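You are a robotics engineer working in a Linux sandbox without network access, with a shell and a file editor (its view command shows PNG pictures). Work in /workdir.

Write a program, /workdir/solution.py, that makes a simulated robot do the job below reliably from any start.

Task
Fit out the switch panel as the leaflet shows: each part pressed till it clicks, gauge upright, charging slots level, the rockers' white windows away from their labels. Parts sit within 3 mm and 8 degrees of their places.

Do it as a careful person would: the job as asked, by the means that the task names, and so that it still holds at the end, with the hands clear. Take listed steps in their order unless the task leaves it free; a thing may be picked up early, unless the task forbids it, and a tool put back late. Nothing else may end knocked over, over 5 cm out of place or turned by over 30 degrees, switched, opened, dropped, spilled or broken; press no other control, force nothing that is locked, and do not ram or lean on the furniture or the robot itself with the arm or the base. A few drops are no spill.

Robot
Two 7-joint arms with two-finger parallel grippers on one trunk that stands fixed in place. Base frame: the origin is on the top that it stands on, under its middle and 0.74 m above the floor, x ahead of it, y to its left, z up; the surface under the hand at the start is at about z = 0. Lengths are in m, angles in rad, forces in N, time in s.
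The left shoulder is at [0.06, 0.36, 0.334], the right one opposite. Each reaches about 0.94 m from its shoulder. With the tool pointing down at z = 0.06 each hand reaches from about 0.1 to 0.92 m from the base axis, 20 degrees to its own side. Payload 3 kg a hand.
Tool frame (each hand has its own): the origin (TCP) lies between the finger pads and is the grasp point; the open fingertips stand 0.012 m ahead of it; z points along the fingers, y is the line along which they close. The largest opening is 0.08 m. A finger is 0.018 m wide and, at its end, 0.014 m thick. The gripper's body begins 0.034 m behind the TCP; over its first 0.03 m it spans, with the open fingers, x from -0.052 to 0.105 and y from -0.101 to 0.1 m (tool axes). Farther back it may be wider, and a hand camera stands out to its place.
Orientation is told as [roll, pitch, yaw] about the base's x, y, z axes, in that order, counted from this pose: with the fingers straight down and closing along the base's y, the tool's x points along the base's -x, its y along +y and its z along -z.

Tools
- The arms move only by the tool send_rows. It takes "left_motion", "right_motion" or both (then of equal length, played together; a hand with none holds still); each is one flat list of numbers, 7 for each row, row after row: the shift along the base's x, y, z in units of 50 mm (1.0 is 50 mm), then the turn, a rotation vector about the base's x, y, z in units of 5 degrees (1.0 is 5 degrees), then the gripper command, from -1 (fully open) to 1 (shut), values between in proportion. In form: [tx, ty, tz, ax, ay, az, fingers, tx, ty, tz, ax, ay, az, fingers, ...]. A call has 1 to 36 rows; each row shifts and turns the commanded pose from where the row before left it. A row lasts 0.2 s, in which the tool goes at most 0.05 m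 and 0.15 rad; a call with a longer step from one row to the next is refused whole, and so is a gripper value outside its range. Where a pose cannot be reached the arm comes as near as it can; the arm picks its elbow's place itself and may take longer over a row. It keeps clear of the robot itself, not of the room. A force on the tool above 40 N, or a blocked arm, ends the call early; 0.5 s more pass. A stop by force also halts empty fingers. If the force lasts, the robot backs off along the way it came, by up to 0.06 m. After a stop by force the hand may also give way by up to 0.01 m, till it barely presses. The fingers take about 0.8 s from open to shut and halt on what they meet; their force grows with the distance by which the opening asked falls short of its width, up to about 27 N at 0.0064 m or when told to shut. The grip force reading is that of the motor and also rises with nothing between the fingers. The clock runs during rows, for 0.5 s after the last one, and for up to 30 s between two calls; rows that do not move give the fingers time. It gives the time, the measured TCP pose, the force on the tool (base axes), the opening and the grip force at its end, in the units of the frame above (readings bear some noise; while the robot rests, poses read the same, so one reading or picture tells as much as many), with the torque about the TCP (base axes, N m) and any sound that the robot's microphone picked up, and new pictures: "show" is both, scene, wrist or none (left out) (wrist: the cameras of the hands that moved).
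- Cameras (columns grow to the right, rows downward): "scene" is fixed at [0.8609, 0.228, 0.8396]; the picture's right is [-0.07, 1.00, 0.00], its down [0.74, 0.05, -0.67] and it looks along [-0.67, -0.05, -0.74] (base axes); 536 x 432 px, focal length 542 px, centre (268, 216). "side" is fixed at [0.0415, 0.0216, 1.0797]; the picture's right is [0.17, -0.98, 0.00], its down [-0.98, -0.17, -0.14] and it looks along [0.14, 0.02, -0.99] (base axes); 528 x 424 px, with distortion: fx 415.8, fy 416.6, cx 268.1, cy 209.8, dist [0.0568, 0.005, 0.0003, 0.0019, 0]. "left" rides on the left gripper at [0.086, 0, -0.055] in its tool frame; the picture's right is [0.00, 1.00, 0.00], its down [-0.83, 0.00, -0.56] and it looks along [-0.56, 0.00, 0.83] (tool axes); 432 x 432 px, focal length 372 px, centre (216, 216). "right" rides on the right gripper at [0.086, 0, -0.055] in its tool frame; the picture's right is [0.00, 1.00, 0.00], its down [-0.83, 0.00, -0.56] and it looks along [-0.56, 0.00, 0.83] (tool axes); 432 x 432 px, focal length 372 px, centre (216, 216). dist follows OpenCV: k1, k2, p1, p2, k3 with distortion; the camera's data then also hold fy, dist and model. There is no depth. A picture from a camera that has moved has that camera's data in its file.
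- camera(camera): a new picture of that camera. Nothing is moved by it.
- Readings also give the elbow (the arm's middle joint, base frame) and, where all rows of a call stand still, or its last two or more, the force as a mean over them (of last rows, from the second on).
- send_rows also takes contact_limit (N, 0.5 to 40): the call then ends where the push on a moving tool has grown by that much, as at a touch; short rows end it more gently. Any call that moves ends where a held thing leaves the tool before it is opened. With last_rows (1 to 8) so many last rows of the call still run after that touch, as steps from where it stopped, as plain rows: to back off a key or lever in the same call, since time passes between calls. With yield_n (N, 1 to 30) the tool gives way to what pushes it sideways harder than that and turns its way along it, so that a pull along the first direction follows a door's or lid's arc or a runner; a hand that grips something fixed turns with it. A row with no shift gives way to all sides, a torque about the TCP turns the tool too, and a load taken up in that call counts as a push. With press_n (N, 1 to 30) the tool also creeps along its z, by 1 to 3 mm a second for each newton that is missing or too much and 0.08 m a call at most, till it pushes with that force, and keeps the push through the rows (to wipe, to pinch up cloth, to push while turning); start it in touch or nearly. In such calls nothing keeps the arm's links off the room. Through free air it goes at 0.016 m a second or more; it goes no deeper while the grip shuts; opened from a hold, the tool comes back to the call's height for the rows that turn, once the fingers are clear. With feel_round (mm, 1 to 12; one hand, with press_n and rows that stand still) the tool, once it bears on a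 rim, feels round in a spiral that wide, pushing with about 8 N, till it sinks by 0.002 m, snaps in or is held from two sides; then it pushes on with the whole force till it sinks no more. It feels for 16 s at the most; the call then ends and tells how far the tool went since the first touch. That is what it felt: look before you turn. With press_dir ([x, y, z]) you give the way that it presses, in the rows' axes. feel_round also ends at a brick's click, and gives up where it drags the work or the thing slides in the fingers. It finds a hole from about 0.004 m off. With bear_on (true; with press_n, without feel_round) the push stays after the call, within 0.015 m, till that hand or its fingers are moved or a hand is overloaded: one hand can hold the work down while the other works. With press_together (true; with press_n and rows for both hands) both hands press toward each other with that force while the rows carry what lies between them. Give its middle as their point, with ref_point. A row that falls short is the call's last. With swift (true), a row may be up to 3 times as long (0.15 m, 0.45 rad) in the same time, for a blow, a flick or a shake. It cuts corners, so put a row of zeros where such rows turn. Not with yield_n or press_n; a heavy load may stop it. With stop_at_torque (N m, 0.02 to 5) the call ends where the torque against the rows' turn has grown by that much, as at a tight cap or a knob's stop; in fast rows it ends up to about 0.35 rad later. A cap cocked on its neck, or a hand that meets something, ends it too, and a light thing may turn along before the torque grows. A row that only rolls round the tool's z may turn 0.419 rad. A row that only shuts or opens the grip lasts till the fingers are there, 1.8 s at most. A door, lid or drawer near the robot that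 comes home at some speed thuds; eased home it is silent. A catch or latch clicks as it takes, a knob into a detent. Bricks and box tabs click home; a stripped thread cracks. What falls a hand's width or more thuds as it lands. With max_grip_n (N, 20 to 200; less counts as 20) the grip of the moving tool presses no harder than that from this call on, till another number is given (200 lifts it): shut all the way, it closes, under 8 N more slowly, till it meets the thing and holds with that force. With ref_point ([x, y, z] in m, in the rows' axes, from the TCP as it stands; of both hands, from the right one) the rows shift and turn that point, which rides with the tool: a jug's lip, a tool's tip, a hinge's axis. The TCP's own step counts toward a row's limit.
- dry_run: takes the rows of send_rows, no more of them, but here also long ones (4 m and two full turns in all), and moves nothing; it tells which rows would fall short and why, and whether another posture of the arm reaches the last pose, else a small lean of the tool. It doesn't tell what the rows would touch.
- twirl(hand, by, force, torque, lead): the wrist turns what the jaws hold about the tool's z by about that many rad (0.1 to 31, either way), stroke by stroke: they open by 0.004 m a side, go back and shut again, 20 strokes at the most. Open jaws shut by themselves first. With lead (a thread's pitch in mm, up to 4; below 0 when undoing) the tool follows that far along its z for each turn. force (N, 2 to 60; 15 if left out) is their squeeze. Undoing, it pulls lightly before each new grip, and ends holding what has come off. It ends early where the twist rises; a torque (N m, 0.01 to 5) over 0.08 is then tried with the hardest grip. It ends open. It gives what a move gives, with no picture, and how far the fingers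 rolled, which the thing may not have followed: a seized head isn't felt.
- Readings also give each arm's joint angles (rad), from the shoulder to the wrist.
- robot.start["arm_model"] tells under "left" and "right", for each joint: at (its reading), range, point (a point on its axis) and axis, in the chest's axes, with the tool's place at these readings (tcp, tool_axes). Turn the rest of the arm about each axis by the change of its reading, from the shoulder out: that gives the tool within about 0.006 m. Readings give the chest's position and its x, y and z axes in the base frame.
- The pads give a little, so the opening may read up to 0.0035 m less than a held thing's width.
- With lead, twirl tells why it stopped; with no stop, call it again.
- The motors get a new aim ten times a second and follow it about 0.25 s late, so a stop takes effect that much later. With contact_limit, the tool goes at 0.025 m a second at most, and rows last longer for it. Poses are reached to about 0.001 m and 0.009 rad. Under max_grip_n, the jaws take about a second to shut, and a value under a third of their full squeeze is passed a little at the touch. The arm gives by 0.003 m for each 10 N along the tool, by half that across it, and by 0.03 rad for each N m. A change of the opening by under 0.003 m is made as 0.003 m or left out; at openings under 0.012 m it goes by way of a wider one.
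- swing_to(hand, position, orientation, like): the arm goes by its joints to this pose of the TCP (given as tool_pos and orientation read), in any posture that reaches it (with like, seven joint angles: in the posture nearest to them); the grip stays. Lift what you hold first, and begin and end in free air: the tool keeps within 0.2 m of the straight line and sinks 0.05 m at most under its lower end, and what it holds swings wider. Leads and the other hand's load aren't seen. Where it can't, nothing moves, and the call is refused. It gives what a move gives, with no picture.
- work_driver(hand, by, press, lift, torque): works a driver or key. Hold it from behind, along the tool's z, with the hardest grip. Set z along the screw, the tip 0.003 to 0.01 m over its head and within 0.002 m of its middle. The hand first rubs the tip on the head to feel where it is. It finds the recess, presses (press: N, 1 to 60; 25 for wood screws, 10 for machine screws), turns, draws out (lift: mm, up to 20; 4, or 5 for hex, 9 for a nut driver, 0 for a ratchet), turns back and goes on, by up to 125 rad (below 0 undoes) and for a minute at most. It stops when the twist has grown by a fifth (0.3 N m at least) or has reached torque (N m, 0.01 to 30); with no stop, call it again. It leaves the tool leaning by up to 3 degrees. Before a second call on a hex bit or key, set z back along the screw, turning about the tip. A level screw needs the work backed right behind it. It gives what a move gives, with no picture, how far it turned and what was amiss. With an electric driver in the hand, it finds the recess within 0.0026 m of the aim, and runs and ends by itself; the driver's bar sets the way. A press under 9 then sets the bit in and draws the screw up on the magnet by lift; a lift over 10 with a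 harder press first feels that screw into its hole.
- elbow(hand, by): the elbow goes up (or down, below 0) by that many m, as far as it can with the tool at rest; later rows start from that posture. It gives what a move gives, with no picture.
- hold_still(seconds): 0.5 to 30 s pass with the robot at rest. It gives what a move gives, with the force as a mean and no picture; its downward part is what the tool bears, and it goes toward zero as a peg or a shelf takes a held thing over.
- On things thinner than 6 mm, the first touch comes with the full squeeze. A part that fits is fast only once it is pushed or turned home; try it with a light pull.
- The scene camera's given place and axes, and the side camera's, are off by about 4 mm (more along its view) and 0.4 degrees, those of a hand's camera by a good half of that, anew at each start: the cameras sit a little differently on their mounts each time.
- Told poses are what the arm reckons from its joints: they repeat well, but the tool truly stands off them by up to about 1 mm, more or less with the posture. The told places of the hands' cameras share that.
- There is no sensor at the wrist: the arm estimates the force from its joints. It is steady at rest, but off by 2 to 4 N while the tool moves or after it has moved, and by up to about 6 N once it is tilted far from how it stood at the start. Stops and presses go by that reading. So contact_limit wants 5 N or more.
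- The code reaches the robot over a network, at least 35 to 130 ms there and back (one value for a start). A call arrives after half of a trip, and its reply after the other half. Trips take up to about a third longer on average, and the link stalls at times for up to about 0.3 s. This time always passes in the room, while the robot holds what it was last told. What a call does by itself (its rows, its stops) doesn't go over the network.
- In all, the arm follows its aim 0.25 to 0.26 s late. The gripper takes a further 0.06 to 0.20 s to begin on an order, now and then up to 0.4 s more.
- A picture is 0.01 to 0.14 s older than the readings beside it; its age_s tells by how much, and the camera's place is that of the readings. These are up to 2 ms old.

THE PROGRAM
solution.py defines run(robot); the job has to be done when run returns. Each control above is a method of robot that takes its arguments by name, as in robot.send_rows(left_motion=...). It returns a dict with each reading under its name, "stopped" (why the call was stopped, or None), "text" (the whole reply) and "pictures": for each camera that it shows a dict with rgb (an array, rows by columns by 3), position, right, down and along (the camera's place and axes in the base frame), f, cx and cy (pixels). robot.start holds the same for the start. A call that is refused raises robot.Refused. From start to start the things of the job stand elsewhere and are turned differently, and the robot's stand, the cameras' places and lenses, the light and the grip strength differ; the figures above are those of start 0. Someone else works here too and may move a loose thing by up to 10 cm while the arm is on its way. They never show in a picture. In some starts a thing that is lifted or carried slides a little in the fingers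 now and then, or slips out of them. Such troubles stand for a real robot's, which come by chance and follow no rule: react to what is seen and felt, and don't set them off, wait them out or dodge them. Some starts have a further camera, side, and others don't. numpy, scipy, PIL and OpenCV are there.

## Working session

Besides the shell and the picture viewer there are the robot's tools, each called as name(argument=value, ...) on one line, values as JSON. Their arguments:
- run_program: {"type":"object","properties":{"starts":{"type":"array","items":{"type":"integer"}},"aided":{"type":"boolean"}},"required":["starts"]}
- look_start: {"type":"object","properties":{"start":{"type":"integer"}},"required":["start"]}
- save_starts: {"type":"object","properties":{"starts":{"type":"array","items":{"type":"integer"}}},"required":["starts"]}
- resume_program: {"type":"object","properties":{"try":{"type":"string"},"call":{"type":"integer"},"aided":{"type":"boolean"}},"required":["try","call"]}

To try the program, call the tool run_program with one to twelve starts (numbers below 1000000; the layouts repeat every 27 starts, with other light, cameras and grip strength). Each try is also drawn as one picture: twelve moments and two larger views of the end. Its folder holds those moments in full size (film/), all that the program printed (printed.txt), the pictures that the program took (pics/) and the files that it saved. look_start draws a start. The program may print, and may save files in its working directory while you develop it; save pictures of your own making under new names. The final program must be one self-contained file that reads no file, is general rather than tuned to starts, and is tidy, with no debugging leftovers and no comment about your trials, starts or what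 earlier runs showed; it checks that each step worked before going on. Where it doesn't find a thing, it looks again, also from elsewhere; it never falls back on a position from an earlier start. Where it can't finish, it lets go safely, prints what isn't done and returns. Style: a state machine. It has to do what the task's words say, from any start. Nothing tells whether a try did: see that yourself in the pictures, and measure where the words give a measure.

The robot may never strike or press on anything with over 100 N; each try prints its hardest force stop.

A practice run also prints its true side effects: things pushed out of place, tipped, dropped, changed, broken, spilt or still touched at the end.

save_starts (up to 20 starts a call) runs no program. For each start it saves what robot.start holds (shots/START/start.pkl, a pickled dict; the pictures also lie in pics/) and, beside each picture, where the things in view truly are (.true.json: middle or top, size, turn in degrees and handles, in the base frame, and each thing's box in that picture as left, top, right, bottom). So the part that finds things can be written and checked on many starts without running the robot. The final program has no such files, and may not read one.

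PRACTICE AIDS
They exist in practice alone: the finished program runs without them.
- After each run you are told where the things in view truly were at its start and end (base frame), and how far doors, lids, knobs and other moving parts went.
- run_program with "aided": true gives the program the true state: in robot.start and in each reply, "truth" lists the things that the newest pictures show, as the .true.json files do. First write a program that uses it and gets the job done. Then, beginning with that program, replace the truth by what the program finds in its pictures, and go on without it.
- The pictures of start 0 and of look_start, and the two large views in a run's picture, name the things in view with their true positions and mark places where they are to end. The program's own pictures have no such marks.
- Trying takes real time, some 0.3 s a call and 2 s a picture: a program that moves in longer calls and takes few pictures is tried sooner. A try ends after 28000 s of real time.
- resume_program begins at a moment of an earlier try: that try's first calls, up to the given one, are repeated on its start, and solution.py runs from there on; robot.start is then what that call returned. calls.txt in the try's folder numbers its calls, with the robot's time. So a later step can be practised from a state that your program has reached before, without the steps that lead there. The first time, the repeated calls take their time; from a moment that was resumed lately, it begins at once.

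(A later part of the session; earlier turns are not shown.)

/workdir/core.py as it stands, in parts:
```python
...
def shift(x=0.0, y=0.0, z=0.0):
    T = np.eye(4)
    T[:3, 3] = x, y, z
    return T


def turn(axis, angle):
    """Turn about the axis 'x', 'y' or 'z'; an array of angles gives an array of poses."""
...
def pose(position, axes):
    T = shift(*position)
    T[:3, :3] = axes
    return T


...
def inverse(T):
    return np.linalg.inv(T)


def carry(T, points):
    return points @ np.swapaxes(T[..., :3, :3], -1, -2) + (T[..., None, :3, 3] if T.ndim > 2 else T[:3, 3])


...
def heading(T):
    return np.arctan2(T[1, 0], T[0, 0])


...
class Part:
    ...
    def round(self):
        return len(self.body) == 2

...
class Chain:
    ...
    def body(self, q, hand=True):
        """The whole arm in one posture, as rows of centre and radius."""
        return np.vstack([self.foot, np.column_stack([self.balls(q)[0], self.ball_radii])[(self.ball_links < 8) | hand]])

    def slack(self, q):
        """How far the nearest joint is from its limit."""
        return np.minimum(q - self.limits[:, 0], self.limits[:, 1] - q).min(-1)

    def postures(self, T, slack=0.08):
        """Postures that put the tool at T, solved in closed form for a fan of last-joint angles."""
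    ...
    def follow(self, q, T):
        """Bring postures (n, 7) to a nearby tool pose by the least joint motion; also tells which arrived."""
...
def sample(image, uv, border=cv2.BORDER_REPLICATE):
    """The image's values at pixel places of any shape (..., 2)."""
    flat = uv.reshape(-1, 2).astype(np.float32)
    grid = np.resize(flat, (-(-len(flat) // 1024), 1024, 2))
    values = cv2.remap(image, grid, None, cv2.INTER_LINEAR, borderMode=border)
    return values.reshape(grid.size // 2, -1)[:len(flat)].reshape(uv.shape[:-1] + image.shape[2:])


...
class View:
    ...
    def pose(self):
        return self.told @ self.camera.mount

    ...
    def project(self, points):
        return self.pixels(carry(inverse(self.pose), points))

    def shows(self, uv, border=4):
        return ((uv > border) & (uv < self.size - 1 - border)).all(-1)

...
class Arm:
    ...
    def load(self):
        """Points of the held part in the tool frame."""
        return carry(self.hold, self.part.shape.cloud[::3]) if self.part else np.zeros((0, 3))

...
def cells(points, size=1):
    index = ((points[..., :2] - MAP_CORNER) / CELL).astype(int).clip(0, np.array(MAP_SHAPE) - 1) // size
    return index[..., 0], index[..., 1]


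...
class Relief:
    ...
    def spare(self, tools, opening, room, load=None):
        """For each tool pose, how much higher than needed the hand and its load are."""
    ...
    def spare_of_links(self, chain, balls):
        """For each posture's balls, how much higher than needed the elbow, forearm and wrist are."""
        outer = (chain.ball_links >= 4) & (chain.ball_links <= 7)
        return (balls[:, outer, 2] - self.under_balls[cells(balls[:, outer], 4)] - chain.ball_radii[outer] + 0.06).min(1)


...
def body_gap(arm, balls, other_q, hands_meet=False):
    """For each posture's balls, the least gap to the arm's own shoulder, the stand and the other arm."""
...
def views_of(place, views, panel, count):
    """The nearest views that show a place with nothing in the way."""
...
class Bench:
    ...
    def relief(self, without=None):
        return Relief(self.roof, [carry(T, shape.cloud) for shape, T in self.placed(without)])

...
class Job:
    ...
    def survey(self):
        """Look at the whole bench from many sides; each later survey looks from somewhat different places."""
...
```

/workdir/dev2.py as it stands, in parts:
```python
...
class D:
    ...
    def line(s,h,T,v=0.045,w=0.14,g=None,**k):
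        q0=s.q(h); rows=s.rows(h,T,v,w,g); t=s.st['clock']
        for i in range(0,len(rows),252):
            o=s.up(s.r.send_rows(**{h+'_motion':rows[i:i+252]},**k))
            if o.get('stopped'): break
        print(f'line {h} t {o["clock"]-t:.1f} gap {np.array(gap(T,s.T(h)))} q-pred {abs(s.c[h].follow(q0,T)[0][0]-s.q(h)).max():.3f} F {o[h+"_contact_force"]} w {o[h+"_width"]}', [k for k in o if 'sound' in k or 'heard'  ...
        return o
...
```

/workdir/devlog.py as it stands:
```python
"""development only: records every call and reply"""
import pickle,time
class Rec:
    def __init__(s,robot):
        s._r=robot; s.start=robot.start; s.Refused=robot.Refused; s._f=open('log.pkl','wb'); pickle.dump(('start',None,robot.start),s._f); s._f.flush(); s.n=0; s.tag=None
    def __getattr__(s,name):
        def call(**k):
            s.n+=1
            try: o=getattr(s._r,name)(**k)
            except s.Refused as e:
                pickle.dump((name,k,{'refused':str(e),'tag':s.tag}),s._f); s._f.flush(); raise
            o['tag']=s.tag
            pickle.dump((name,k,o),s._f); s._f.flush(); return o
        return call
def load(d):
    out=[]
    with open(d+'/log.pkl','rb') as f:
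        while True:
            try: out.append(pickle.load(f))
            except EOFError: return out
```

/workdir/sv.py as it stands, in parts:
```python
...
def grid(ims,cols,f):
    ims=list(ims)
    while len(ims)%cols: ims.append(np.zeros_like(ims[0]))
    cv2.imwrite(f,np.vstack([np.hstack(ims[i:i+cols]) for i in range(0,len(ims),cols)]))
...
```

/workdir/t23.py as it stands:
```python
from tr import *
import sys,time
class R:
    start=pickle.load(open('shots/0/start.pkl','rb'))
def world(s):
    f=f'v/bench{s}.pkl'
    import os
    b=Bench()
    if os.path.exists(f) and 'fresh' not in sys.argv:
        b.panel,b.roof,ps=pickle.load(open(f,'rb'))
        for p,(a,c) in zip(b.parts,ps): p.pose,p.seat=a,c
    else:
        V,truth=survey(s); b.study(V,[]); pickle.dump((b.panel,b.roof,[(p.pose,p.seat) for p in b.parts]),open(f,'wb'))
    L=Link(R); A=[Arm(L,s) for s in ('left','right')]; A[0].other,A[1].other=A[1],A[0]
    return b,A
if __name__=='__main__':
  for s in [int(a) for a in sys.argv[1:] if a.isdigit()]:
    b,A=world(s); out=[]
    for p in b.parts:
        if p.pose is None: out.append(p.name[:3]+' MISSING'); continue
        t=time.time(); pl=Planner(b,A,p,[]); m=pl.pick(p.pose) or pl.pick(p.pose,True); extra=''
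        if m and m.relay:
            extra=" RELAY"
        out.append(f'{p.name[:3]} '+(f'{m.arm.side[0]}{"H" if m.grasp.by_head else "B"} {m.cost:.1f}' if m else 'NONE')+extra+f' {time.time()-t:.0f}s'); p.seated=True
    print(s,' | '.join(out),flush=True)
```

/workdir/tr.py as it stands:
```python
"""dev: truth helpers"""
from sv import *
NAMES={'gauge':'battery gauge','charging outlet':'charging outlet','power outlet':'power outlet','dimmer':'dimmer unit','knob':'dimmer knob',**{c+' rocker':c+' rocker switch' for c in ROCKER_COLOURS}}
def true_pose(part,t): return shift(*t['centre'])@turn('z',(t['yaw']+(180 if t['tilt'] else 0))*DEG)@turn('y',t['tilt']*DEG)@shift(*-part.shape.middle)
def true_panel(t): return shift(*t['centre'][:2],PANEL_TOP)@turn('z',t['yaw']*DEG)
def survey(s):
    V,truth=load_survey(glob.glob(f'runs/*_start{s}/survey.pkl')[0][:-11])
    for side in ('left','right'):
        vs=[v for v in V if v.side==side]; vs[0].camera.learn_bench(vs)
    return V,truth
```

```bash
cd /workdir && export OPENBLAS_NUM_THREADS=1 && cat dev2.py | head -60; python3 - <<'E'
import pickle,re,collections
d=pickle.load(open('runs/007_start6/bound.pkl','rb'))
print(len(d))
c=collections.Counter(re.sub(r'[-\d.]+','#',t)[:700] for *_,t in d)
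for k,v in c.most_common(8): print(v,k,'\n')
print(d[0][-1][:1500])
E
```

```text
from core import *
from devlog import Rec
import time
np.set_printoptions(precision=4,suppress=True,linewidth=200)
CAM=pose([0.086,0,-0.055],np.array([[0,1,0],[-0.8267,0,-0.5627],[-0.5627,0,0.8267]]).T)
u,_,vt=np.linalg.svd(CAM[:3,:3]); CAM[:3,:3]=u@vt
def look(target,yaw,el,dist):
    yaw*=DEG; el*=DEG
    a=np.array([np.cos(yaw)*np.cos(el),np.sin(yaw)*np.cos(el),-np.sin(el)]); r=np.array([-np.sin(yaw),np.cos(yaw),0])
    return pose(np.array(target)-a*dist,np.column_stack([r,np.cross(a,r),a]))@inverse(CAM)
class D:
    def __init__(s,robot):
        s.r=Rec(robot); s.st=dict(robot.start); s.g={'left':-1,'right':-1}
        import pickle
        m=robot.start.get('arm_model') or pickle.load(open('/workdir/shots/0/start.pkl','rb'))['arm_model']
        s.c={h:Chain(m[h],shift(0,0,0.334)) for h in s.g}
    def up(s,o):
        s.st.update(o)
        if o.get('stopped'): print('   STOP',o['stopped'])
        return o
    def T(s,h): return pose(s.st[h+'_tool_pos'],Rotation.from_euler('xyz',s.st[h+'_orientation']).as_matrix()@DOWN[:3,:3])
    def q(s,h): return np.array(s.st[h+'_joint angles'])
    def best(s,h,T):
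        Q=s.c[h].postures(T,0.12)
        if not len(Q): return None
        cost=np.linalg.norm((Q-s.q(h))*[1,1,1,1,1,1,.3],axis=1)+np.linalg.norm(Q[:,[2,4]],axis=1)
        return Q[np.argmin(cost)]
    def swing(s,h,T,q=None):
        if q is None: q=s.best(h,T)
        if q is None: print('no ik');return None
        t=s.st['clock']; q0=s.q(h)
        try: o=s.up(s.r.swing_to(hand=h,position=T[:3,3].tolist(),orientation=Rotation.from_matrix(T[:3,:3]@DOWN[:3,:3]).as_euler('xyz').tolist(),like=q.tolist()))
        except s.r.Refused as e: print('REFUSED',e); return None
        print(f'swing {h} dq {abs(q-q0).max():.2f} t {o["clock"]-t:.1f} qerr {abs(s.q(h)-q).max():.3f} gap {np.array(gap(T,s.T(h)))}')
        return o
    def rows(s,h,T,v=0.045,w=0.14,g=None):
        if g is not None: s.g[h]=g
        A=s.T(h); d=T[:3,3]-A[:3,3]; rv=Rotation.from_matrix(T[:3,:3]@A[:3,:3].T).as_rotvec()
        n=int(max(1,np.ceil(np.linalg.norm(d)/v),np.ceil(np.linalg.norm(rv)/w)))
        return [float(x) for x in list(d/n/0.05)+list(rv/n/5/DEG)+[s.g[h]]]*n
    def line(s,h,T,v=0.045,w=0.14,g=None,**k):
        q0=s.q(h); rows=s.rows(h,T,v,w,g); t=s.st['clock']
        for i in range(0,len(rows),252):
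            o=s.up(s.r.send_rows(**{h+'_motion':rows[i:i+252]},**k))
            if o.get('stopped'): break
        print(f'line {h} t {o["clock"]-t:.1f} gap {np.array(gap(T,s.T(h)))} q-pred {abs(s.c[h].follow(q0,T)[0][0]-s.q(h)).max():.3f} F {o[h+"_contact_force"]} w {o[h+"_width"]}', [k for k in o if 'sound' in k or 'heard' in k])
        return o
    def grip(s,h,w,n=1,**k):
        s.g[h]=float(np.clip(1-w/0.04,-1,1)); o=s.up(s.r.send_rows(**{h+'_motion':[0,0,0,0,0,0,s.g[h]]*n},**k)); print('grip',h,w,o[h+'_width'],o[h+'_finger_force']); return o
    def pic(s,h,tag):
        s.r.tag=(tag,h,s.T(h) if h in s.g else None,s.st.get(h+'_width')); o=s.r.camera(camera=h); s.r.tag=None; return o
328
33 every row is in reach 

29 right hand would fall short: row #, #, #, #, #, #, #, #, # (row #: the arm would meet the robot's body; short by # m and # rad; no clear posture reaches the last pose from here) 

23 right hand would fall short: row #, #, #, #, #, #, #, # (row #: the arm would meet the robot's body; short by # m and # rad; no clear posture reaches the last pose from here) 

16 right hand would fall short: row #, #, #, #, #, #, #, #, #, #, # (row #: the arm would meet the robot's body; short by # m and # rad; no clear posture reaches the last pose from here) 

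16 left hand would fall short: row #, #, #, #, #, #, #, #, # (row #: the arm would meet the robot's body; short by # m and # rad; no clear posture reaches the last pose from here) 

15 left hand would fall short: row #, #, #, #, #, #, #, #, #, # (row #: the arm would meet the robot's body; short by # m and # rad; no clear posture reaches the last pose from here) 

14 right hand would fall short: row #, #, #, #, #, #, #, #, #, # (row #: the arm would meet the robot's body; short by # m and # rad; no clear posture reaches the last pose from here) 

10 left hand would fall short: row #, #, #, #, #, #, #, #, #, #, # (row #: the arm would meet the robot's body; short by # m and # rad; no clear posture reaches the last pose from here) 

right hand would fall short: row 26, 27, 28, 29, 30, 31, 32, 33, 34, 35 (row 26: the arm would meet the robot's body; short by 0.005 m and 0.0 rad; no clear posture reaches the last pose from here)
```

```bash
cd /workdir && export OPENBLAS_NUM_THREADS=1 && cat > t28.py <<'E'
from t23 import *
import re
d=pickle.load(open('runs/007_start6/bound.pkl','rb'))
b,A=world(27); arms={'left':A[0],'right':A[1]}
rows=[]
for h,tgt,q,qo,path,text in d:
    a=arms[h]; m=re.search(r'\(row (\d+): ([^;]*); short by ([\d.]+) m',text)
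    if not m: continue
    k=int(m.group(1)); why=m.group(2)
    if k<7: continue
    Q=q[None]
    for T in path[1:k+1]: Q,ok=a.chain.follow(Q,T)
    balls=a.chain.balls(Q)[0]; links=a.chain.ball_links; r=a.chain.ball_radii
    other=a.other.chain.body(qo); own=np.column_stack([balls,r])[links<=2]
    best=(9,)
    for name,F in [('own12',own),('ownfoot',a.chain.foot),('ofoot',other[:3]),('other',other[3:]),('stand',STAND)]:
        sel=np.flatnonzero(links>=5)
        D=np.linalg.norm(balls[sel,None]-F[None,:,:3],axis=2)-r[sel,None]-F[:,3]
        i,j=np.unravel_index(D.argmin(),D.shape)
        best=min(best,(D.min(),name,links[sel[i]],int(sel[i]),int(j)))
    rows.append((tgt,why,best[0]+float(m.group(3)),*best[1:],a.chain.slack(Q)[0]))
import collections
g=collections.defaultdict(list)
for r in rows: g[(r[0],r[1][:30],r[3],r[4],r[5] if r[4]==8 else 0)].append(r[2])
for k,v in sorted(g.items()): print(k,len(v),(np.percentile(v,[5,50,95])*1e3).round())
c=A[0].chain; print([(i,x.round(3).tolist(),r) for i,(x,r) in enumerate(zip(c.ball_centres,c.ball_radii)) if c.ball_links[i]==8])
E
python3 t28.py
```

```text
('other', 'the arm would meet the other a', 'ofoot', np.int64(8), 48) 1 [16. 16. 16.]
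('other', 'the arm would meet the other a', 'ofoot', np.int64(8), 58) 1 [14. 14. 14.]
('other', 'the arm would meet the other a', 'ofoot', np.int64(8), 59) 2 [27. 33. 40.]
('other', 'the arm would meet the other a', 'other', np.int64(5), 0) 13 [-54.   6.  38.]
('other', 'the arm would meet the other a', 'other', np.int64(6), 0) 8 [ 5. 12. 28.]
('other', 'the arm would meet the other a', 'other', np.int64(8), 48) 2 [ 7.  9. 12.]
('other', 'the arm would meet the other a', 'other', np.int64(8), 53) 1 [2. 2. 2.]
('other', 'the arm would meet the other a', 'other', np.int64(8), 58) 10 [-14.  -0.   9.]
('other', 'the arm would meet the other a', 'other', np.int64(8), 59) 1 [38. 38. 38.]
('other', 'the arm would meet the other a', 'stand', np.int64(5), 0) 1 [-66. -66. -66.]
('other', "the arm would meet the robot's", 'ofoot', np.int64(8), 48) 16 [13. 26. 31.]
('other', "the arm would meet the robot's", 'ofoot', np.int64(8), 58) 10 [23. 28. 30.]
('other', "the arm would meet the robot's", 'ofoot', np.int64(8), 59) 9 [26. 28. 32.]
('other', "the arm would meet the robot's", 'ofoot', np.int64(8), 64) 8 [28. 34. 37.]
('other', "the arm would meet the robot's", 'other', np.int64(5), 0) 7 [-20.   0.  24.]
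('other', "the arm would meet the robot's", 'other', np.int64(6), 0) 1 [26. 26. 26.]
('other', "the arm would meet the robot's", 'other', np.int64(8), 48) 12 [ 5. 25. 32.]
('other', "the arm would meet the robot's", 'other', np.int64(8), 53) 7 [-0. 18. 29.]
('other', "the arm would meet the robot's", 'other', np.int64(8), 58) 13 [ 0. 28. 32.]
('other', "the arm would meet the robot's", 'stand', np.int64(5), 0) 7 [-67. -25.  25.]
('other', "the arm would meet the robot's", 'stand', np.int64(8), 53) 1 [-14. -14. -14.]
('own', 'joint 2, 4 at its end (1 is at', 'own12', np.int64(5), 0) 6 [ 4. 14. 20.]
('own', 'joint 2, 4 at its end (1 is at', 'own12', np.int64(8), 48) 1 [22. 22. 22.]
('own', 'joint 2, 4 at its end (1 is at', 'own12', np.int64(8), 58) 2 [-11.   1.  13.]
('own', 'joint 4 at its end (1 is at th', 'own12', np.int64(5), 0) 16 [-61.   3.  33.]
('own', 'joint 4 at its end (1 is at th', 'ownfoot', np.int64(8), 48) 2 [21. 22. 23.]
('own', 'joint 4 at its end (1 is at th', 'ownfoot', np.int64(8), 59) 1 [38. 38. 38.]
('own', 'joint 4, 7 at its end (1 is at', 'own12', np.int64(8), 48) 1 [34. 34. 34.]
('own', 'joint 4, 7 at its end (1 is at', 'ownfoot', np.int64(8), 54) 1 [26. 26. 26.]
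('own', "the arm would meet the robot's", 'own12', np.int64(5), 0) 38 [-18.  16.  44.]
('own', "the arm would meet the robot's", 'own12', np.int64(8), 48) 10 [27. 32. 38.]
('own', "the arm would meet the robot's", 'own12', np.int64(8), 53) 6 [22. 32. 36.]
('own', "the arm would meet the robot's", 'own12', np.int64(8), 58) 13 [11. 26. 29.]
('own', "the arm would meet the robot's", 'own12', np.int64(8), 59) 5 [31. 36. 38.]
('own', "the arm would meet the robot's", 'own12', np.int64(8), 64) 4 [32. 33. 35.]
('own', "the arm would meet the robot's", 'ownfoot', np.int64(8), 48) 1 [35. 35. 35.]
('own', "the arm would meet the robot's", 'ownfoot', np.int64(8), 58) 9 [24. 26. 29.]
('own', "the arm would meet the robot's", 'ownfoot', np.int64(8), 59) 15 [24. 28. 36.]
('own', "the arm would meet the robot's", 'ownfoot', np.int64(8), 60) 1 [27. 27. 27.]
('own', "the arm would meet the robot's", 'ownfoot', np.int64(8), 61) 1 [28. 28. 28.]
('own', "the arm would meet the robot's", 'ownfoot', np.int64(8), 63) 1 [13. 13. 13.]
('own', "the arm would meet the robot's", 'ownfoot', np.int64(8), 64) 10 [15. 27. 32.]
('pole', "the arm would meet the robot's", 'stand', np.int64(8), 48) 4 [-35. -24. -13.]
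('pole', "the arm would meet the robot's", 'stand', np.int64(8), 53) 2 [-14. -13. -13.]
[(48, [0.0, -0.075, -0.068], np.float64(0.042)), (49, [0.0, -0.045, -0.068], np.float64(0.042)), (50, [0.0, -0.015, -0.068], np.float64(0.042)), (51, [0.0, 0.015, -0.068], np.float64(0.042)), (52, [0.0, 0.045, -0.068], np.float64(0.042)), (53, [0.0, 0.075, -0.068], np.float64(0.042)), (54, [-0.03, 0.0, -0.057], np.float64(0.034)), (55, [0.03, 0.0, -0.1], np.float64(0.03)), (56, [0.049, 0.0, -0.086], np.float64(0.03)), (57, [0.068, 0.0, -0.072], np.float64(0.03)), (58, [0.087, 0.0, -0.058], np.float64(0.03)), (59, [0.0, -0.045, -0.008], np.float64(0.024)), (60, [0.0, -0.027, -0.008], np.float64(0.024)), (61, [0.0, -0.009, -0.008], np.float64(0.024)), (62, [0.0, 0.009, -0.008], np.float64(0.024)), (63, [0.0, 0.027, -0.008], np.float64(0.024)), (64, [0.0, 0.045, -0.008], np.float64(0.024))]
```

```bash
cd /workdir && export OPENBLAS_NUM_THREADS=1 && cat > t29.py <<'E'
from t23 import *
def rich(p,T):
    """world-frame grasps: yaw x pitch"""
    out=[]; stand=abs(T[2,2])>0.99
    cloud=carry(T,p.shape.cloud); top=cloud[:,2].max(); mid=carry(T,p.shape.middle)
    for yaw in range(0,360,15):
        for pitch in (0,-12,12,-24,24,36,48,60):
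            R=turn('z',yaw*DEG)@turn('y',pitch*DEG)@DOWN
            tipz=top-(9.5*MM if stand else 0.55*top)
            z=tipz+TIP*np.cos(pitch*DEG)+5*MM*abs(np.sin(pitch*DEG))
            tool=shift(mid[0],mid[1],z)@R
            loc=carry(inverse(tool),cloud); sel=loc[(abs(loc[:,0])<0.012)&(loc[:,2]<0.014)]
            w=np.ptp(sel[:,1]); 
            skew=0 if stand else abs((heading(tool@DOWN)-np.arctan2(T[1,2],T[0,2]))/DEG+45)%90-45
            out.append((yaw,pitch,round(abs(skew)),tool@shift(y=(sel[:,1].max()+sel[:,1].min())/2),w))
    return out
def bestgap(a,T,rel):
    q=a.chain.postures(T,0.04)
    if not len(q): return -1
    balls=a.chain.balls(q); g=body_gap(a,balls,a.other.parked); g[rel.spare_of_links(a.chain,balls)<0]=-0.5
    return g.max()
for s in [int(a) for a in sys.argv[1:] if a.isdigit()]:
    b,A=world(s)
    for p in b.parts:
        m=carry(p.pose,p.shape.middle); rb=min(np.hypot(m[0]-0.06,abs(m[1])-0.36),np.hypot(*m[:2])+0.03)
        rel=b.relief(without=p)
        G=rich(p,p.pose); G=[g for g in G if rel.spare(g[3],g[4]+8*MM,TIGHT)[0]>0]
        if rb<0.2 or len(G)<10:
            res=sorted([(round(min(bestgap(a,g[3],rel),bestgap(a,shift(z=0.05)@g[3],rel))*1e3),a.side[0],*g[:3]) for g in G for a in A],reverse=True)
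            ok=[r for r in res if r[0]>28]
            print(s,p.name[:6],m[:2].round(2),f'r {rb:.3f} fit {len(G)} ok {len(ok)}',sorted(ok,key=lambda r:r[4]+abs(r[3])/5)[:2] or res[:2],flush=True)
        p.seated=True
E
(python3 t29.py $(seq 27 39) > v/o1.txt &  python3 t29.py $(seq 40 51) 53 > v/o2.txt; wait); cat v/o1.txt v/o2.txt
```

```text
27 dimmer [ 0.14 -0.19] r 0.189 fit 119 ok 76 [(51, 'r', 225, 0, 4), (36, 'l', 225, 0, 4)]
27 blue r [0.08 0.13] r 0.188 fit 156 ok 73 [(35, 'r', 270, 0, 4), (35, 'l', 270, 0, 4)]
28 chargi [ 0.2  -0.27] r 0.164 fit 144 ok 25 [(49, 'r', 240, -12, 0), (48, 'r', 225, -12, 0)]
28 power  [ 0.44 -0.41] r 0.380 fit 2 ok 1 [(109, 'r', 210, -24, 2)]
29 gauge [ 0.2  -0.36] r 0.138 fit 35 ok 0 [(-27, 'l', 90, 48, 0), (-30, 'r', 90, 36, 0)]
29 power  [ 0.41 -0.12] r 0.425 fit 9 ok 12 [(138, 'l', 15, 0, 4), (100, 'r', 15, 0, 4)]
29 knob [ 0.1  -0.23] r 0.135 fit 116 ok 0 [(16, 'r', 285, -24, 0), (16, 'l', 285, -24, 0)]
29 red ro [0.39 0.07] r 0.427 fit 8 ok 8 [(129, 'r', 0, 0, 1), (106, 'l', 0, 0, 1)]
29 green  [ 0.16 -0.09] r 0.215 fit 4 ok 4 [(58, 'r', 150, 12, 28), (58, 'l', 150, 12, 28)]
30 gauge [ 0.12 -0.5 ] r 0.149 fit 151 ok 10 [(31, 'r', 90, -12, 0), (30, 'r', 135, -12, 0)]
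30 chargi [ 0.16 -0.24] r 0.159 fit 78 ok 3 [(42, 'r', 210, -12, 0), (37, 'r', 195, -12, 0)]
30 power  [ 0.43 -0.36] r 0.366 fit 8 ok 5 [(97, 'r', 345, 12, 3), (96, 'r', 0, 12, 12)]
30 yellow [ 0.43 -0.28] r 0.382 fit 7 ok 12 [(155, 'l', 345, 12, 16), (98, 'r', 345, 12, 16)]
31 dimmer [0.45 0.07] r 0.484 fit 4 ok 8 [(136, 'r', 345, 0, 7), (116, 'l', 345, 0, 7)]
31 knob [ 0.33 -0.12] r 0.362 fit 6 ok 12 [(149, 'l', 255, -24, 0), (145, 'l', 270, -24, 0)]
31 green  [0.09 0.12] r 0.183 fit 85 ok 49 [(40, 'r', 285, 0, 4), (40, 'l', 285, 0, 4)]
31 blue r [0.09 0.2 ] r 0.167 fit 119 ok 22 [(37, 'r', 60, -24, 2), (31, 'r', 330, 24, 2)]
32 power  [ 0.3  -0.35] r 0.244 fit 9 ok 18 [(44, 'l', 120, 48, 11), (32, 'r', 120, 48, 11)]
32 green  [0.1  0.21] r 0.152 fit 160 ok 17 [(29, 'r', 330, 48, 3), (29, 'l', 330, 48, 3)]
33 chargi [0.14 0.07] r 0.189 fit 117 ok 38 [(43, 'r', 240, 0, 0), (43, 'l', 240, 0, 0)]
33 dimmer [ 0.2  -0.28] r 0.157 fit 48 ok 10 [(47, 'l', 240, -24, 37), (31, 'l', 75, 24, 38)]
33 yellow [0.21 0.25] r 0.185 fit 64 ok 38 [(34, 'r', 255, 48, 1), (34, 'l', 255, 48, 1)]
34 gauge [ 0.13 -0.21] r 0.168 fit 50 ok 0 [(15, 'l', 285, 0, 0), (15, 'l', 210, 0, 0)]
34 blue r [0.15 0.23] r 0.159 fit 160 ok 35 [(40, 'l', 345, 36, 4), (34, 'r', 345, 36, 4)]
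35 dimmer [0.1  0.06] r 0.142 fit 59 ok 0 [(2, 'r', 195, 0, 6), (2, 'l', 195, 0, 6)]
35 knob [0.38 0.01] r 0.410 fit 8 ok 16 [(141, 'r', 270, 12, 0), (141, 'r', 90, -12, 0)]
35 red ro [0.23 0.38] r 0.175 fit 24 ok 2 [(35, 'r', 300, 48, 4), (35, 'l', 300, 48, 4)]
36 power  [ 0.11 -0.04] r 0.152 fit 78 ok 0 [(12, 'r', 15, 24, 34), (12, 'l', 15, 24, 34)]
36 red ro [0.15 0.2 ] r 0.187 fit 105 ok 46 [(51, 'l', 105, 0, 1), (33, 'r', 105, 0, 1)]
36 green  [0.4  0.08] r 0.438 fit 9 ok 8 [(140, 'r', 30, 12, 22), (108, 'l', 30, 12, 22)]
36 yellow [0.11 0.12] r 0.188 fit 100 ok 48 [(51, 'r', 225, 0, 2), (51, 'l', 225, 0, 2)]
37 gauge [ 0.23 -0.4 ] r 0.174 fit 11 ok 0 [(4, 'l', 315, 0, 0), (2, 'r', 75, 36, 0)]
37 green  [ 0.07 -0.1 ] r 0.156 fit 131 ok 29 [(36, 'r', 90, -12, 4), (36, 'l', 90, -12, 4)]
37 yellow [0.14 0.21] r 0.171 fit 65 ok 18 [(30, 'r', 165, -12, 4), (30, 'l', 165, -12, 4)]
38 knob [ 0.1  -0.08] r 0.156 fit 48 ok 7 [(39, 'r', 120, -24, 0), (39, 'r', 105, -24, 0)]
38 red ro [0.25 0.34] r 0.195 fit 3 ok 2 [(78, 'r', 315, 48, 39), (78, 'l', 315, 48, 39)]
38 green  [0.18 0.22] r 0.182 fit 89 ok 16 [(30, 'l', 90, 0, 6), (38, 'l', 270, 12, 6)]
38 blue r [ 0.4  -0.01] r 0.426 fit 1 ok 2 [(123, 'r', 0, 12, 31), (123, 'l', 0, 12, 31)]
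39 gauge [ 0.18 -0.27] r 0.149 fit 86 ok 6 [(40, 'r', 60, 48, 0), (40, 'l', 60, 48, 0)]
39 power  [ 0.06 -0.12] r 0.160 fit 62 ok 26 [(31, 'r', 135, 0, 9), (31, 'l', 135, 0, 9)]
39 dimmer [0.41 0.05] r 0.447 fit 8 ok 12 [(126, 'r', 330, 0, 10), (113, 'l', 330, 0, 10)]
39 knob [ 0.11 -0.08] r 0.168 fit 39 ok 0 [(23, 'r', 0, 12, 0), (23, 'l', 0, 12, 0)]
39 blue r [0.43 0.12] r 0.438 fit 6 ok 12 [(141, 'r', 15, 0, 29), (104, 'l', 15, 0, 29)]
40 dimmer [0.43 0.05] r 0.465 fit 7 ok 12 [(139, 'r', 15, 12, 1), (120, 'l', 15, 12, 1)]
40 knob [ 0.15 -0.25] r 0.138 fit 136 ok 8 [(29, 'r', 210, -24, 0), (29, 'l', 210, -24, 0)]
40 red ro [ 0.44 -0.03] r 0.475 fit 7 ok 14 [(129, 'l', 15, 0, 11), (121, 'r', 15, 0, 11)]
40 blue r [0.12 0.09] r 0.180 fit 72 ok 12 [(41, 'r', 195, 0, 5), (41, 'l', 195, 0, 5)]
41 gauge [ 0.12 -0.08] r 0.172 fit 129 ok 18 [(32, 'r', 105, 0, 0), (32, 'l', 105, 0, 0)]
41 power  [ 0.19 -0.22] r 0.195 fit 60 ok 14 [(58, 'r', 210, 0, 2), (59, 'r', 225, 0, 13)]
41 dimmer [ 0.18 -0.31] r 0.135 fit 40 ok 0 [(13, 'r', 75, 48, 17), (13, 'l', 75, 48, 17)]
41 red ro [0.4  0.09] r 0.435 fit 9 ok 10 [(141, 'r', 15, 12, 6), (111, 'l', 15, 12, 6)]
41 green  [0.14 0.23] r 0.152 fit 157 ok 22 [(29, 'r', 105, -12, 0), (29, 'l', 105, -12, 0)]
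42 gauge [ 0.15 -0.23] r 0.155 fit 181 ok 40 [(38, 'r', 255, -12, 0), (38, 'r', 210, -12, 0)]
42 dimmer [ 0.24 -0.31] r 0.187 fit 5 ok 0 [(11, 'l', 105, 48, 2), (7, 'r', 285, -24, 2)]
42 green  [0.12 0.12] r 0.198 fit 37 ok 35 [(59, 'r', 240, 0, 7), (59, 'l', 240, 0, 7)]
42 blue r [0.11 0.2 ] r 0.170 fit 161 ok 51 [(31, 'r', 105, 0, 0), (31, 'l', 105, 0, 0)]
43 gauge [ 0.42 -0.08] r 0.452 fit 7 ok 12 [(135, 'l', 15, 0, 0), (134, 'l', 345, 0, 0)]
43 chargi [ 0.1 -0.1] r 0.172 fit 153 ok 50 [(34, 'r', 150, 0, 0), (34, 'l', 150, 0, 0)]
43 power  [ 0.17 -0.26] r 0.146 fit 85 ok 0 [(13, 'r', 270, -24, 28), (13, 'r', 90, 24, 28)]
43 dimmer [ 0.24 -0.3 ] r 0.191 fit 3 ok 2 [(36, 'r', 90, 48, 16), (36, 'l', 90, 48, 16)]
43 red ro [0.4  0.02] r 0.435 fit 6 ok 6 [(126, 'r', 345, 12, 7), (125, 'l', 345, 12, 7)]
43 green  [0.28 0.29] r 0.230 fit 9 ok 18 [(63, 'r', 90, -24, 7), (63, 'l', 90, -24, 7)]
44 gauge [ 0.1  -0.05] r 0.144 fit 145 ok 0 [(27, 'r', 285, 60, 0), (27, 'l', 285, 60, 0)]
44 dimmer [ 0.13 -0.18] r 0.196 fit 151 ok 109 [(61, 'r', 270, 0, 3), (48, 'l', 270, 0, 3)]
44 knob [ 0.34 -0.24] r 0.309 fit 0 ok 0 []
44 green  [0.1  0.22] r 0.150 fit 95 ok 0 [(20, 'r', 240, 36, 25), (19, 'r', 240, 48, 25)]
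44 blue r [0.11 0.07] r 0.163 fit 59 ok 0 [(19, 'r', 210, 0, 8), (19, 'l', 210, 0, 8)]
44 yellow [0.2  0.26] r 0.167 fit 51 ok 0 [(19, 'l', 105, 0, 15), (16, 'l', 285, 0, 15)]
45 power  [ 0.12 -0.2 ] r 0.174 fit 87 ok 3 [(40, 'l', 105, 24, 11), (31, 'l', 90, 24, 26)]
45 knob [ 0.24 -0.32] r 0.181 fit 0 ok 0 []
45 red ro [0.13 0.22] r 0.159 fit 145 ok 38 [(35, 'r', 105, -12, 6), (35, 'l', 105, -12, 6)]
45 blue r [0.21 0.27] r 0.176 fit 38 ok 16 [(37, 'r', 270, 36, 3), (37, 'l', 270, 36, 3)]
46 gauge [ 0.09 -0.12] r 0.182 fit 139 ok 57 [(49, 'l', 90, 0, 0), (48, 'r', 135, 0, 0)]
46 dimmer [ 0.19 -0.23] r 0.182 fit 146 ok 74 [(39, 'r', 255, 0, 3), (59, 'r', 255, -12, 3)]
46 knob [ 0.22 -0.29] r 0.175 fit 18 ok 6 [(34, 'r', 255, -24, 0), (34, 'l', 255, -24, 0)]
46 red ro [ 0.43 -0.07] r 0.461 fit 2 ok 4 [(132, 'l', 15, 0, 22), (112, 'r', 15, 0, 22)]
46 green  [0.11 0.18] r 0.181 fit 80 ok 8 [(38, 'r', 75, 0, 1), (38, 'l', 75, 0, 1)]
47 gauge [ 0.13 -0.06] r 0.167 fit 142 ok 12 [(32, 'r', 120, -12, 0), (32, 'l', 120, -12, 0)]
47 red ro [0.12 0.09] r 0.180 fit 168 ok 78 [(37, 'r', 210, 0, 6), (37, 'l', 210, 0, 6)]
48 dimmer [ 0.12 -0.24] r 0.138 fit 167 ok 2 [(29, 'r', 45, 48, 5), (29, 'l', 45, 48, 5)]
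49 power  [ 0.5  -0.44] r 0.444 fit 4 ok 3 [(129, 'r', 345, -12, 34), (129, 'r', 165, 12, 34)]
49 red ro [ 0.43 -0.19] r 0.401 fit 6 ok 6 [(146, 'l', 180, 24, 27), (109, 'r', 180, 24, 27)]
49 green  [0.13 0.22] r 0.159 fit 74 ok 7 [(34, 'l', 270, 36, 23), (46, 'l', 270, 48, 23)]
50 knob [0.46 0.07] r 0.493 fit 0 ok 0 []
50 red ro [ 0.13 -0.02] r 0.162 fit 72 ok 0 [(16, 'r', 195, 0, 24), (16, 'l', 195, 0, 24)]
51 gauge [ 0.04 -0.15] r 0.184 fit 31 ok 4 [(43, 'l', 315, 12, 0), (43, 'l', 135, -12, 0)]
51 power  [ 0.21 -0.26] r 0.174 fit 160 ok 62 [(52, 'r', 180, -12, 2), (36, 'l', 180, -12, 2)]
51 dimmer [ 0.44 -0.14] r 0.442 fit 3 ok 6 [(144, 'l', 15, 0, 20), (106, 'r', 15, 0, 20)]
51 blue r [0.43 0.07] r 0.464 fit 6 ok 12 [(134, 'r', 345, 0, 5), (113, 'l', 345, 0, 5)]
53 gauge [ 0.19 -0.49] r 0.181 fit 19 ok 0 [(-12, 'r', 75, 36, 0), (-12, 'l', 75, 36, 0)]
53 blue r [ 0.13 -0.22] r 0.154 fit 168 ok 34 [(32, 'r', 210, -12, 3), (32, 'l', 210, -12, 3)]
```

```bash
cd /workdir && export OPENBLAS_NUM_THREADS=1 && cat > t30.py <<'E'
from t23 import *
# close crops round hard parts, two nearest views + relief
ims=[]
for a in sys.argv[1:]:
    s,n=a.split(':'); s=int(s); b,A=world(s); V,truth=survey(s); p=next(p for p in b.parts if p.name.startswith(n)); m=carry(p.pose,p.shape.middle)
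    for v in views_of(m-[0,0,0.02],V,b.panel,2):
        u=v.project(m); ims.append(cv2.resize(cv2.getRectSubPix(bgr(v),(260,260),tuple(map(float,u))),(400,400))); cv2.circle(ims[-1],(200,200),30,(0,0,255),1)
    r=b.relief().heights; im=cv2.applyColorMap((np.minimum(cv2.dilate(r,np.ones((2,2))),0.15)/0.15*255).astype(np.uint8),cv2.COLORMAP_TURBO)
    for k,t in truth.items():
        if 'size' in t and t['centre'][2]+t['size'][2]/2>0.045 and k not in NAMES.values():
            c=carry(shift(*t['centre'])@turn('z',t['yaw']*DEG),np.array([[1,1,0],[1,-1,0],[-1,-1,0],[-1,1,0]])*np.array(t['size'])/2)
            cv2.polylines(im,[np.column_stack(cells(c)[::-1]).astype(np.int32)],True,(255,255,255),1)
            if np.linalg.norm(np.array(t['centre'][:2])-m[:2])<0.25: print(s,k,t['centre'],t['size'],t['yaw'])
    for c in (0.06,0.36),(0.06,-0.36),(0,0): cv2.circle(im,tuple(map(int,cells(np.array(c))[::-1])),25 if c[1] else 15,(255,255,255),1)
    i,j=cells(m); ims.append(cv2.resize(im[i-66:i+67,j-66:j+67][::-1,::-1],(400,400),interpolation=cv2.INTER_NEAREST)); cv2.putText(ims[-1],a,(5,20),0,0.7,(255,255,255),2)
    while len(ims)%3: ims.append(np.zeros_like(ims[0]))
grid(ims,3,'v/a.png')
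E
python3 t30.py 29:gauge 37:gauge 53:gauge 44:knob
```

```text
29 rack upright [0.267, -0.48, 0.058] [0.009, 0.082, 0.101] -90.0
37 switch panel [0.287, -0.167, 0.026] [0.26, 0.15, 0.051] -80.0
37 rack upright [0.267, -0.478, 0.058] [0.009, 0.082, 0.101] -90.0
53 switch panel [0.175, -0.639, 0.026] [0.26, 0.15, 0.051] -4.0
44 rack upright [0.267, -0.382, 0.058] [0.009, 0.082, 0.101] -90.0
44 rack back board [0.39, -0.395, 0.049] [0.236, 0.007, 0.085] -90.0
```

View /workdir/v/a.png

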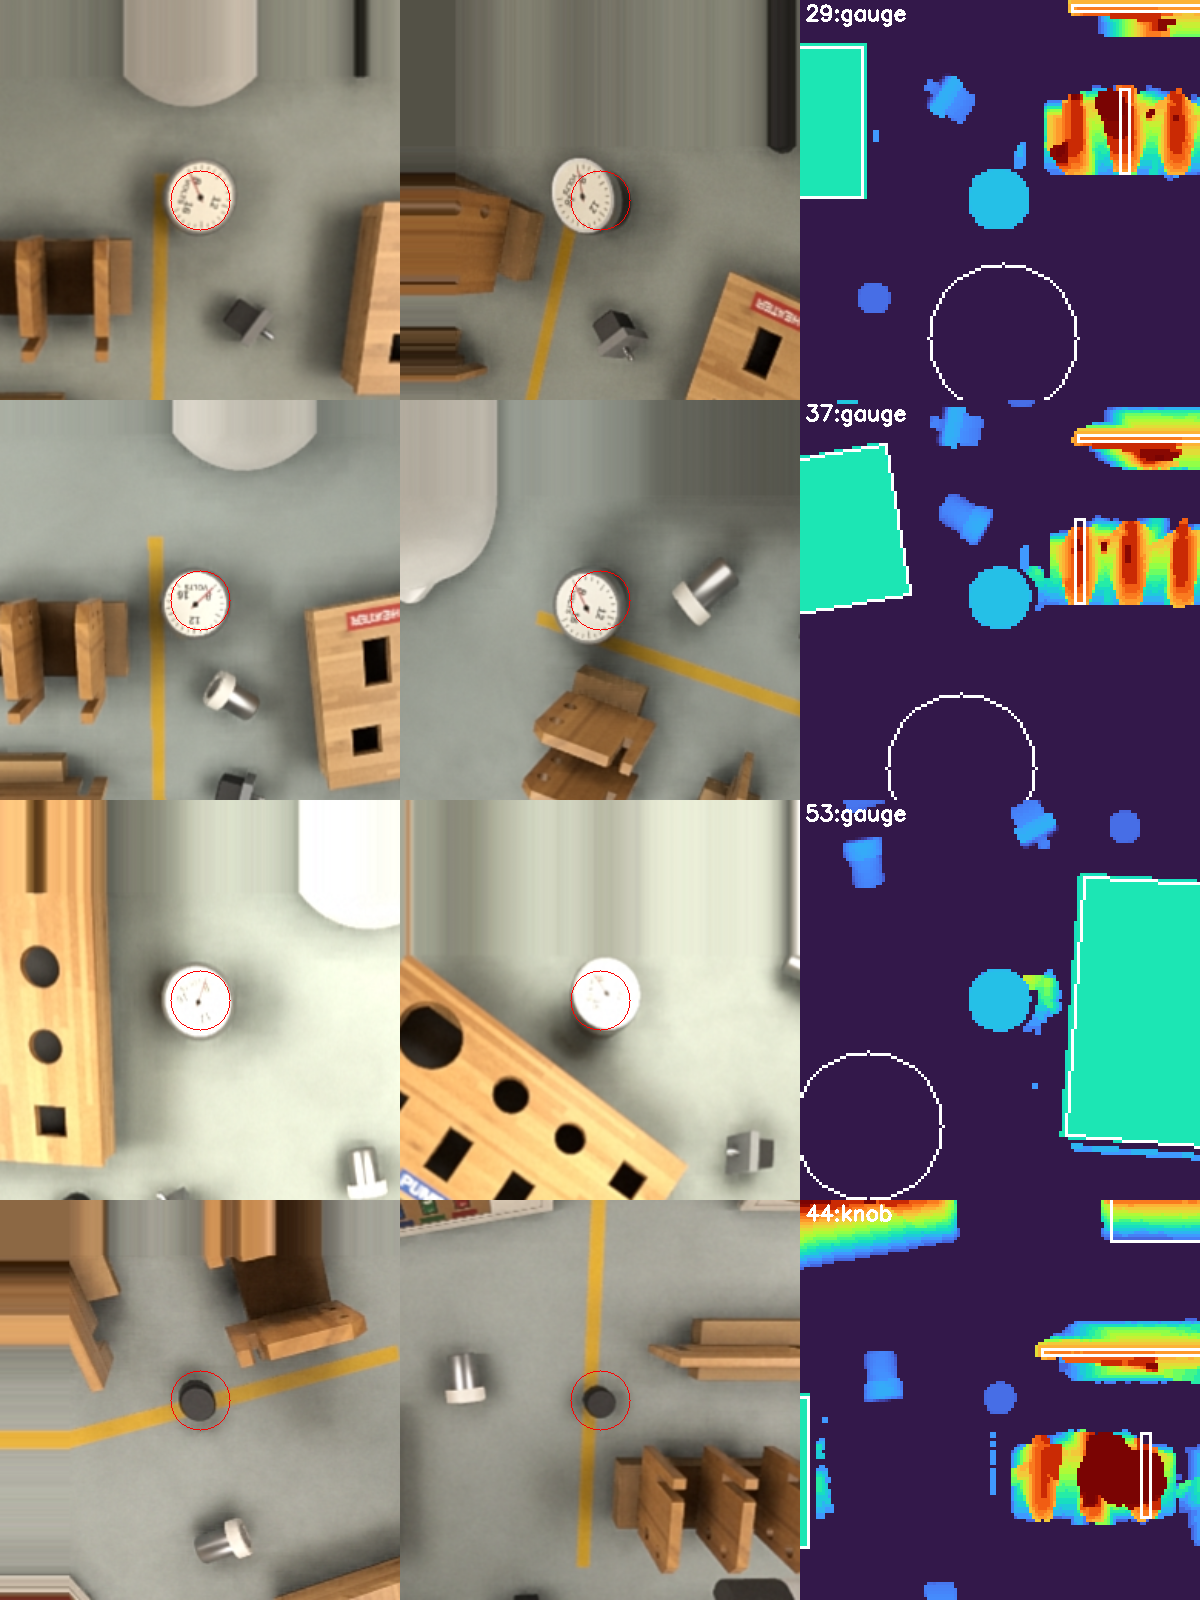

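```bash
cd /workdir && export OPENBLAS_NUM_THREADS=1 && cat > t31.py <<'E'
from t23 import *
V,truth=survey(45); ims=[]
V=[v for v in V if v.shows(v.project(np.array([0,0,0.06])),30)]
for v in V[:8]:
    im=cv2.resize(bgr(v),None,fx=1.2,fy=1.2)
    for *c,r in STAND:
        c=np.array(c); d=carry(inverse(v.pose),c)
        if d[2]>0.05: cv2.circle(im,tuple((v.project(c)*1.2).astype(int).tolist()),int(1.2*372*r/d[2]),(0,0,255),1)
    ims.append(im)
print(len(V)); grid(ims,3,'v/a.png')
E
python3 t31.py
```

```text
4
```

View /workdir/v/a.png

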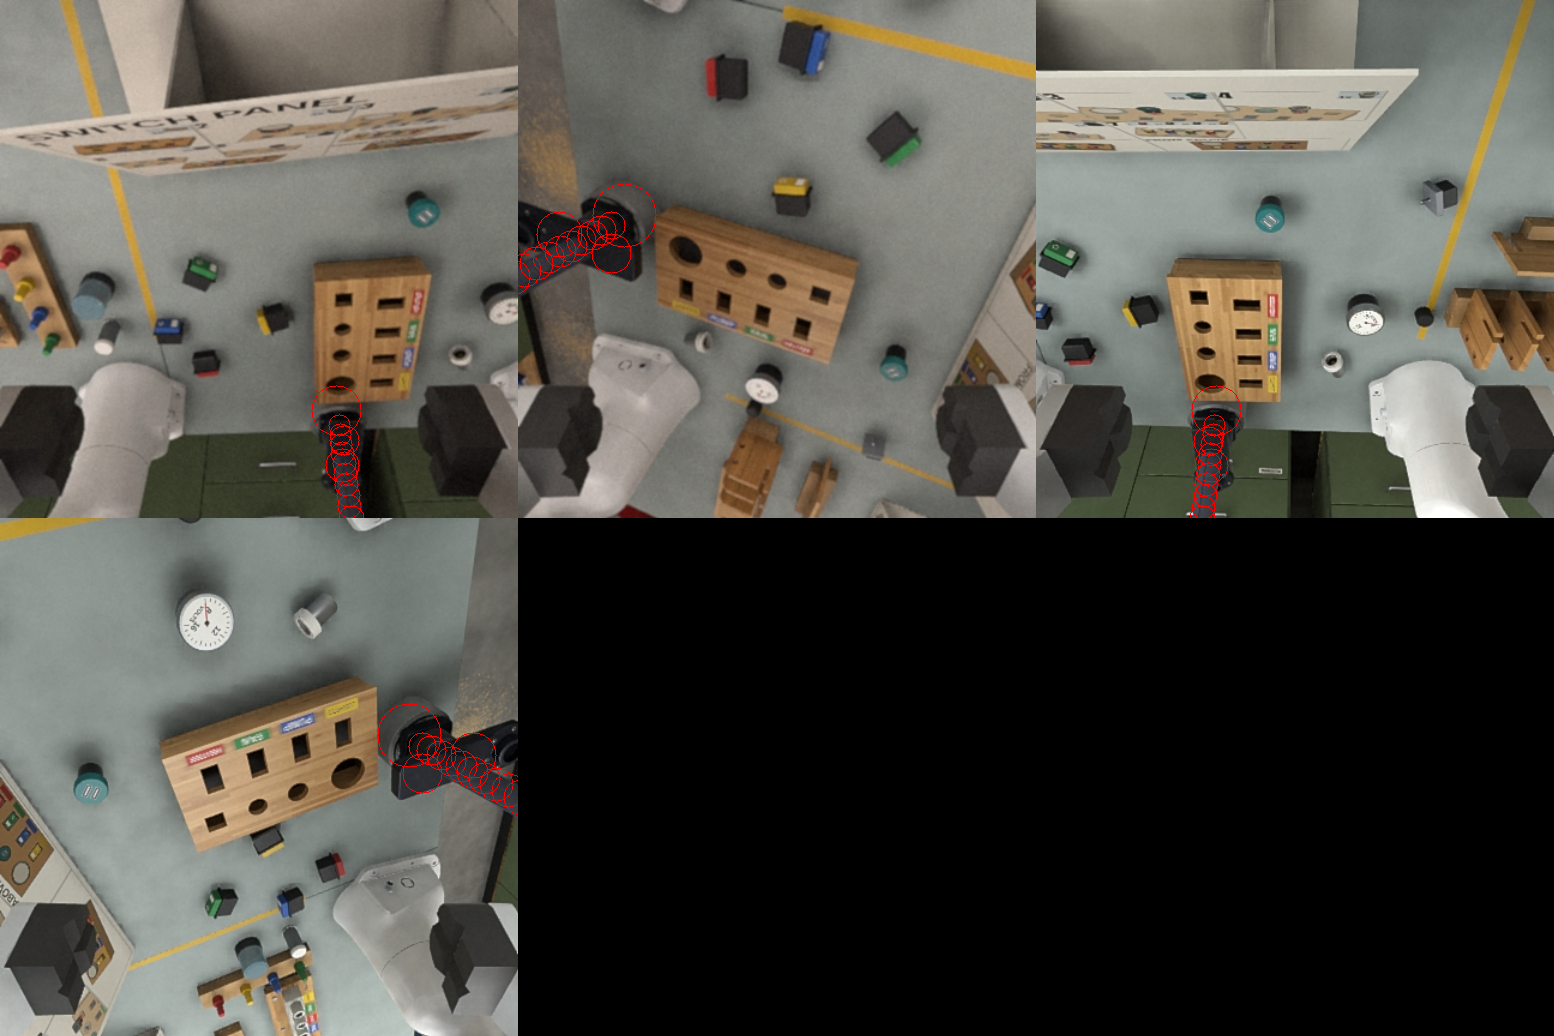

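View /workdir/start0/pics/000_scene.png

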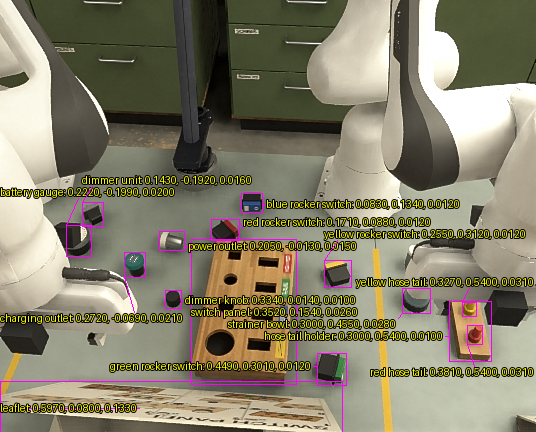

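```bash
cd /workdir && export OPENBLAS_NUM_THREADS=1 && cat > t31.py <<'E'
from t23 import *
ims=[]
for s in 45,34:
  V,truth=survey(s)
  V=[v for v in V if v.shows(v.project(np.array([0,0,0.06])),30) and abs(v.pose[1,3])>0.25]
  for v in V[:2]:
    X,Z=np.meshgrid(np.linspace(-0.15,0.15,600),np.linspace(0.28,-0.02,600))
    P=np.dstack([X,np.full_like(X,0.0),Z]); im=np.ascontiguousarray(sample(v.rgb,v.project(P))[...,::-1]); im=(255*(im/255)**0.6).astype(np.uint8)
    for k in range(0,600,100): cv2.line(im,(k,0),(k,600),(0,255,255),1); cv2.line(im,(0,k+60),(600,k+60),(0,255,255),1)
    for x,y,z,r in STAND: cv2.circle(im,(int((x+.15)*2000),int((0.28-z)*2000)),int(r*2000),(0,0,255),1)
    print(v.pose[:3,3].round(2)); ims.append(im)
grid(ims,2,'v/a.png')
E
python3 t31.py
```

```text
[0.32 0.36 0.47]
[ 0.32 -0.36  0.47]
[0.32 0.36 0.47]
[ 0.32 -0.36  0.47]
```

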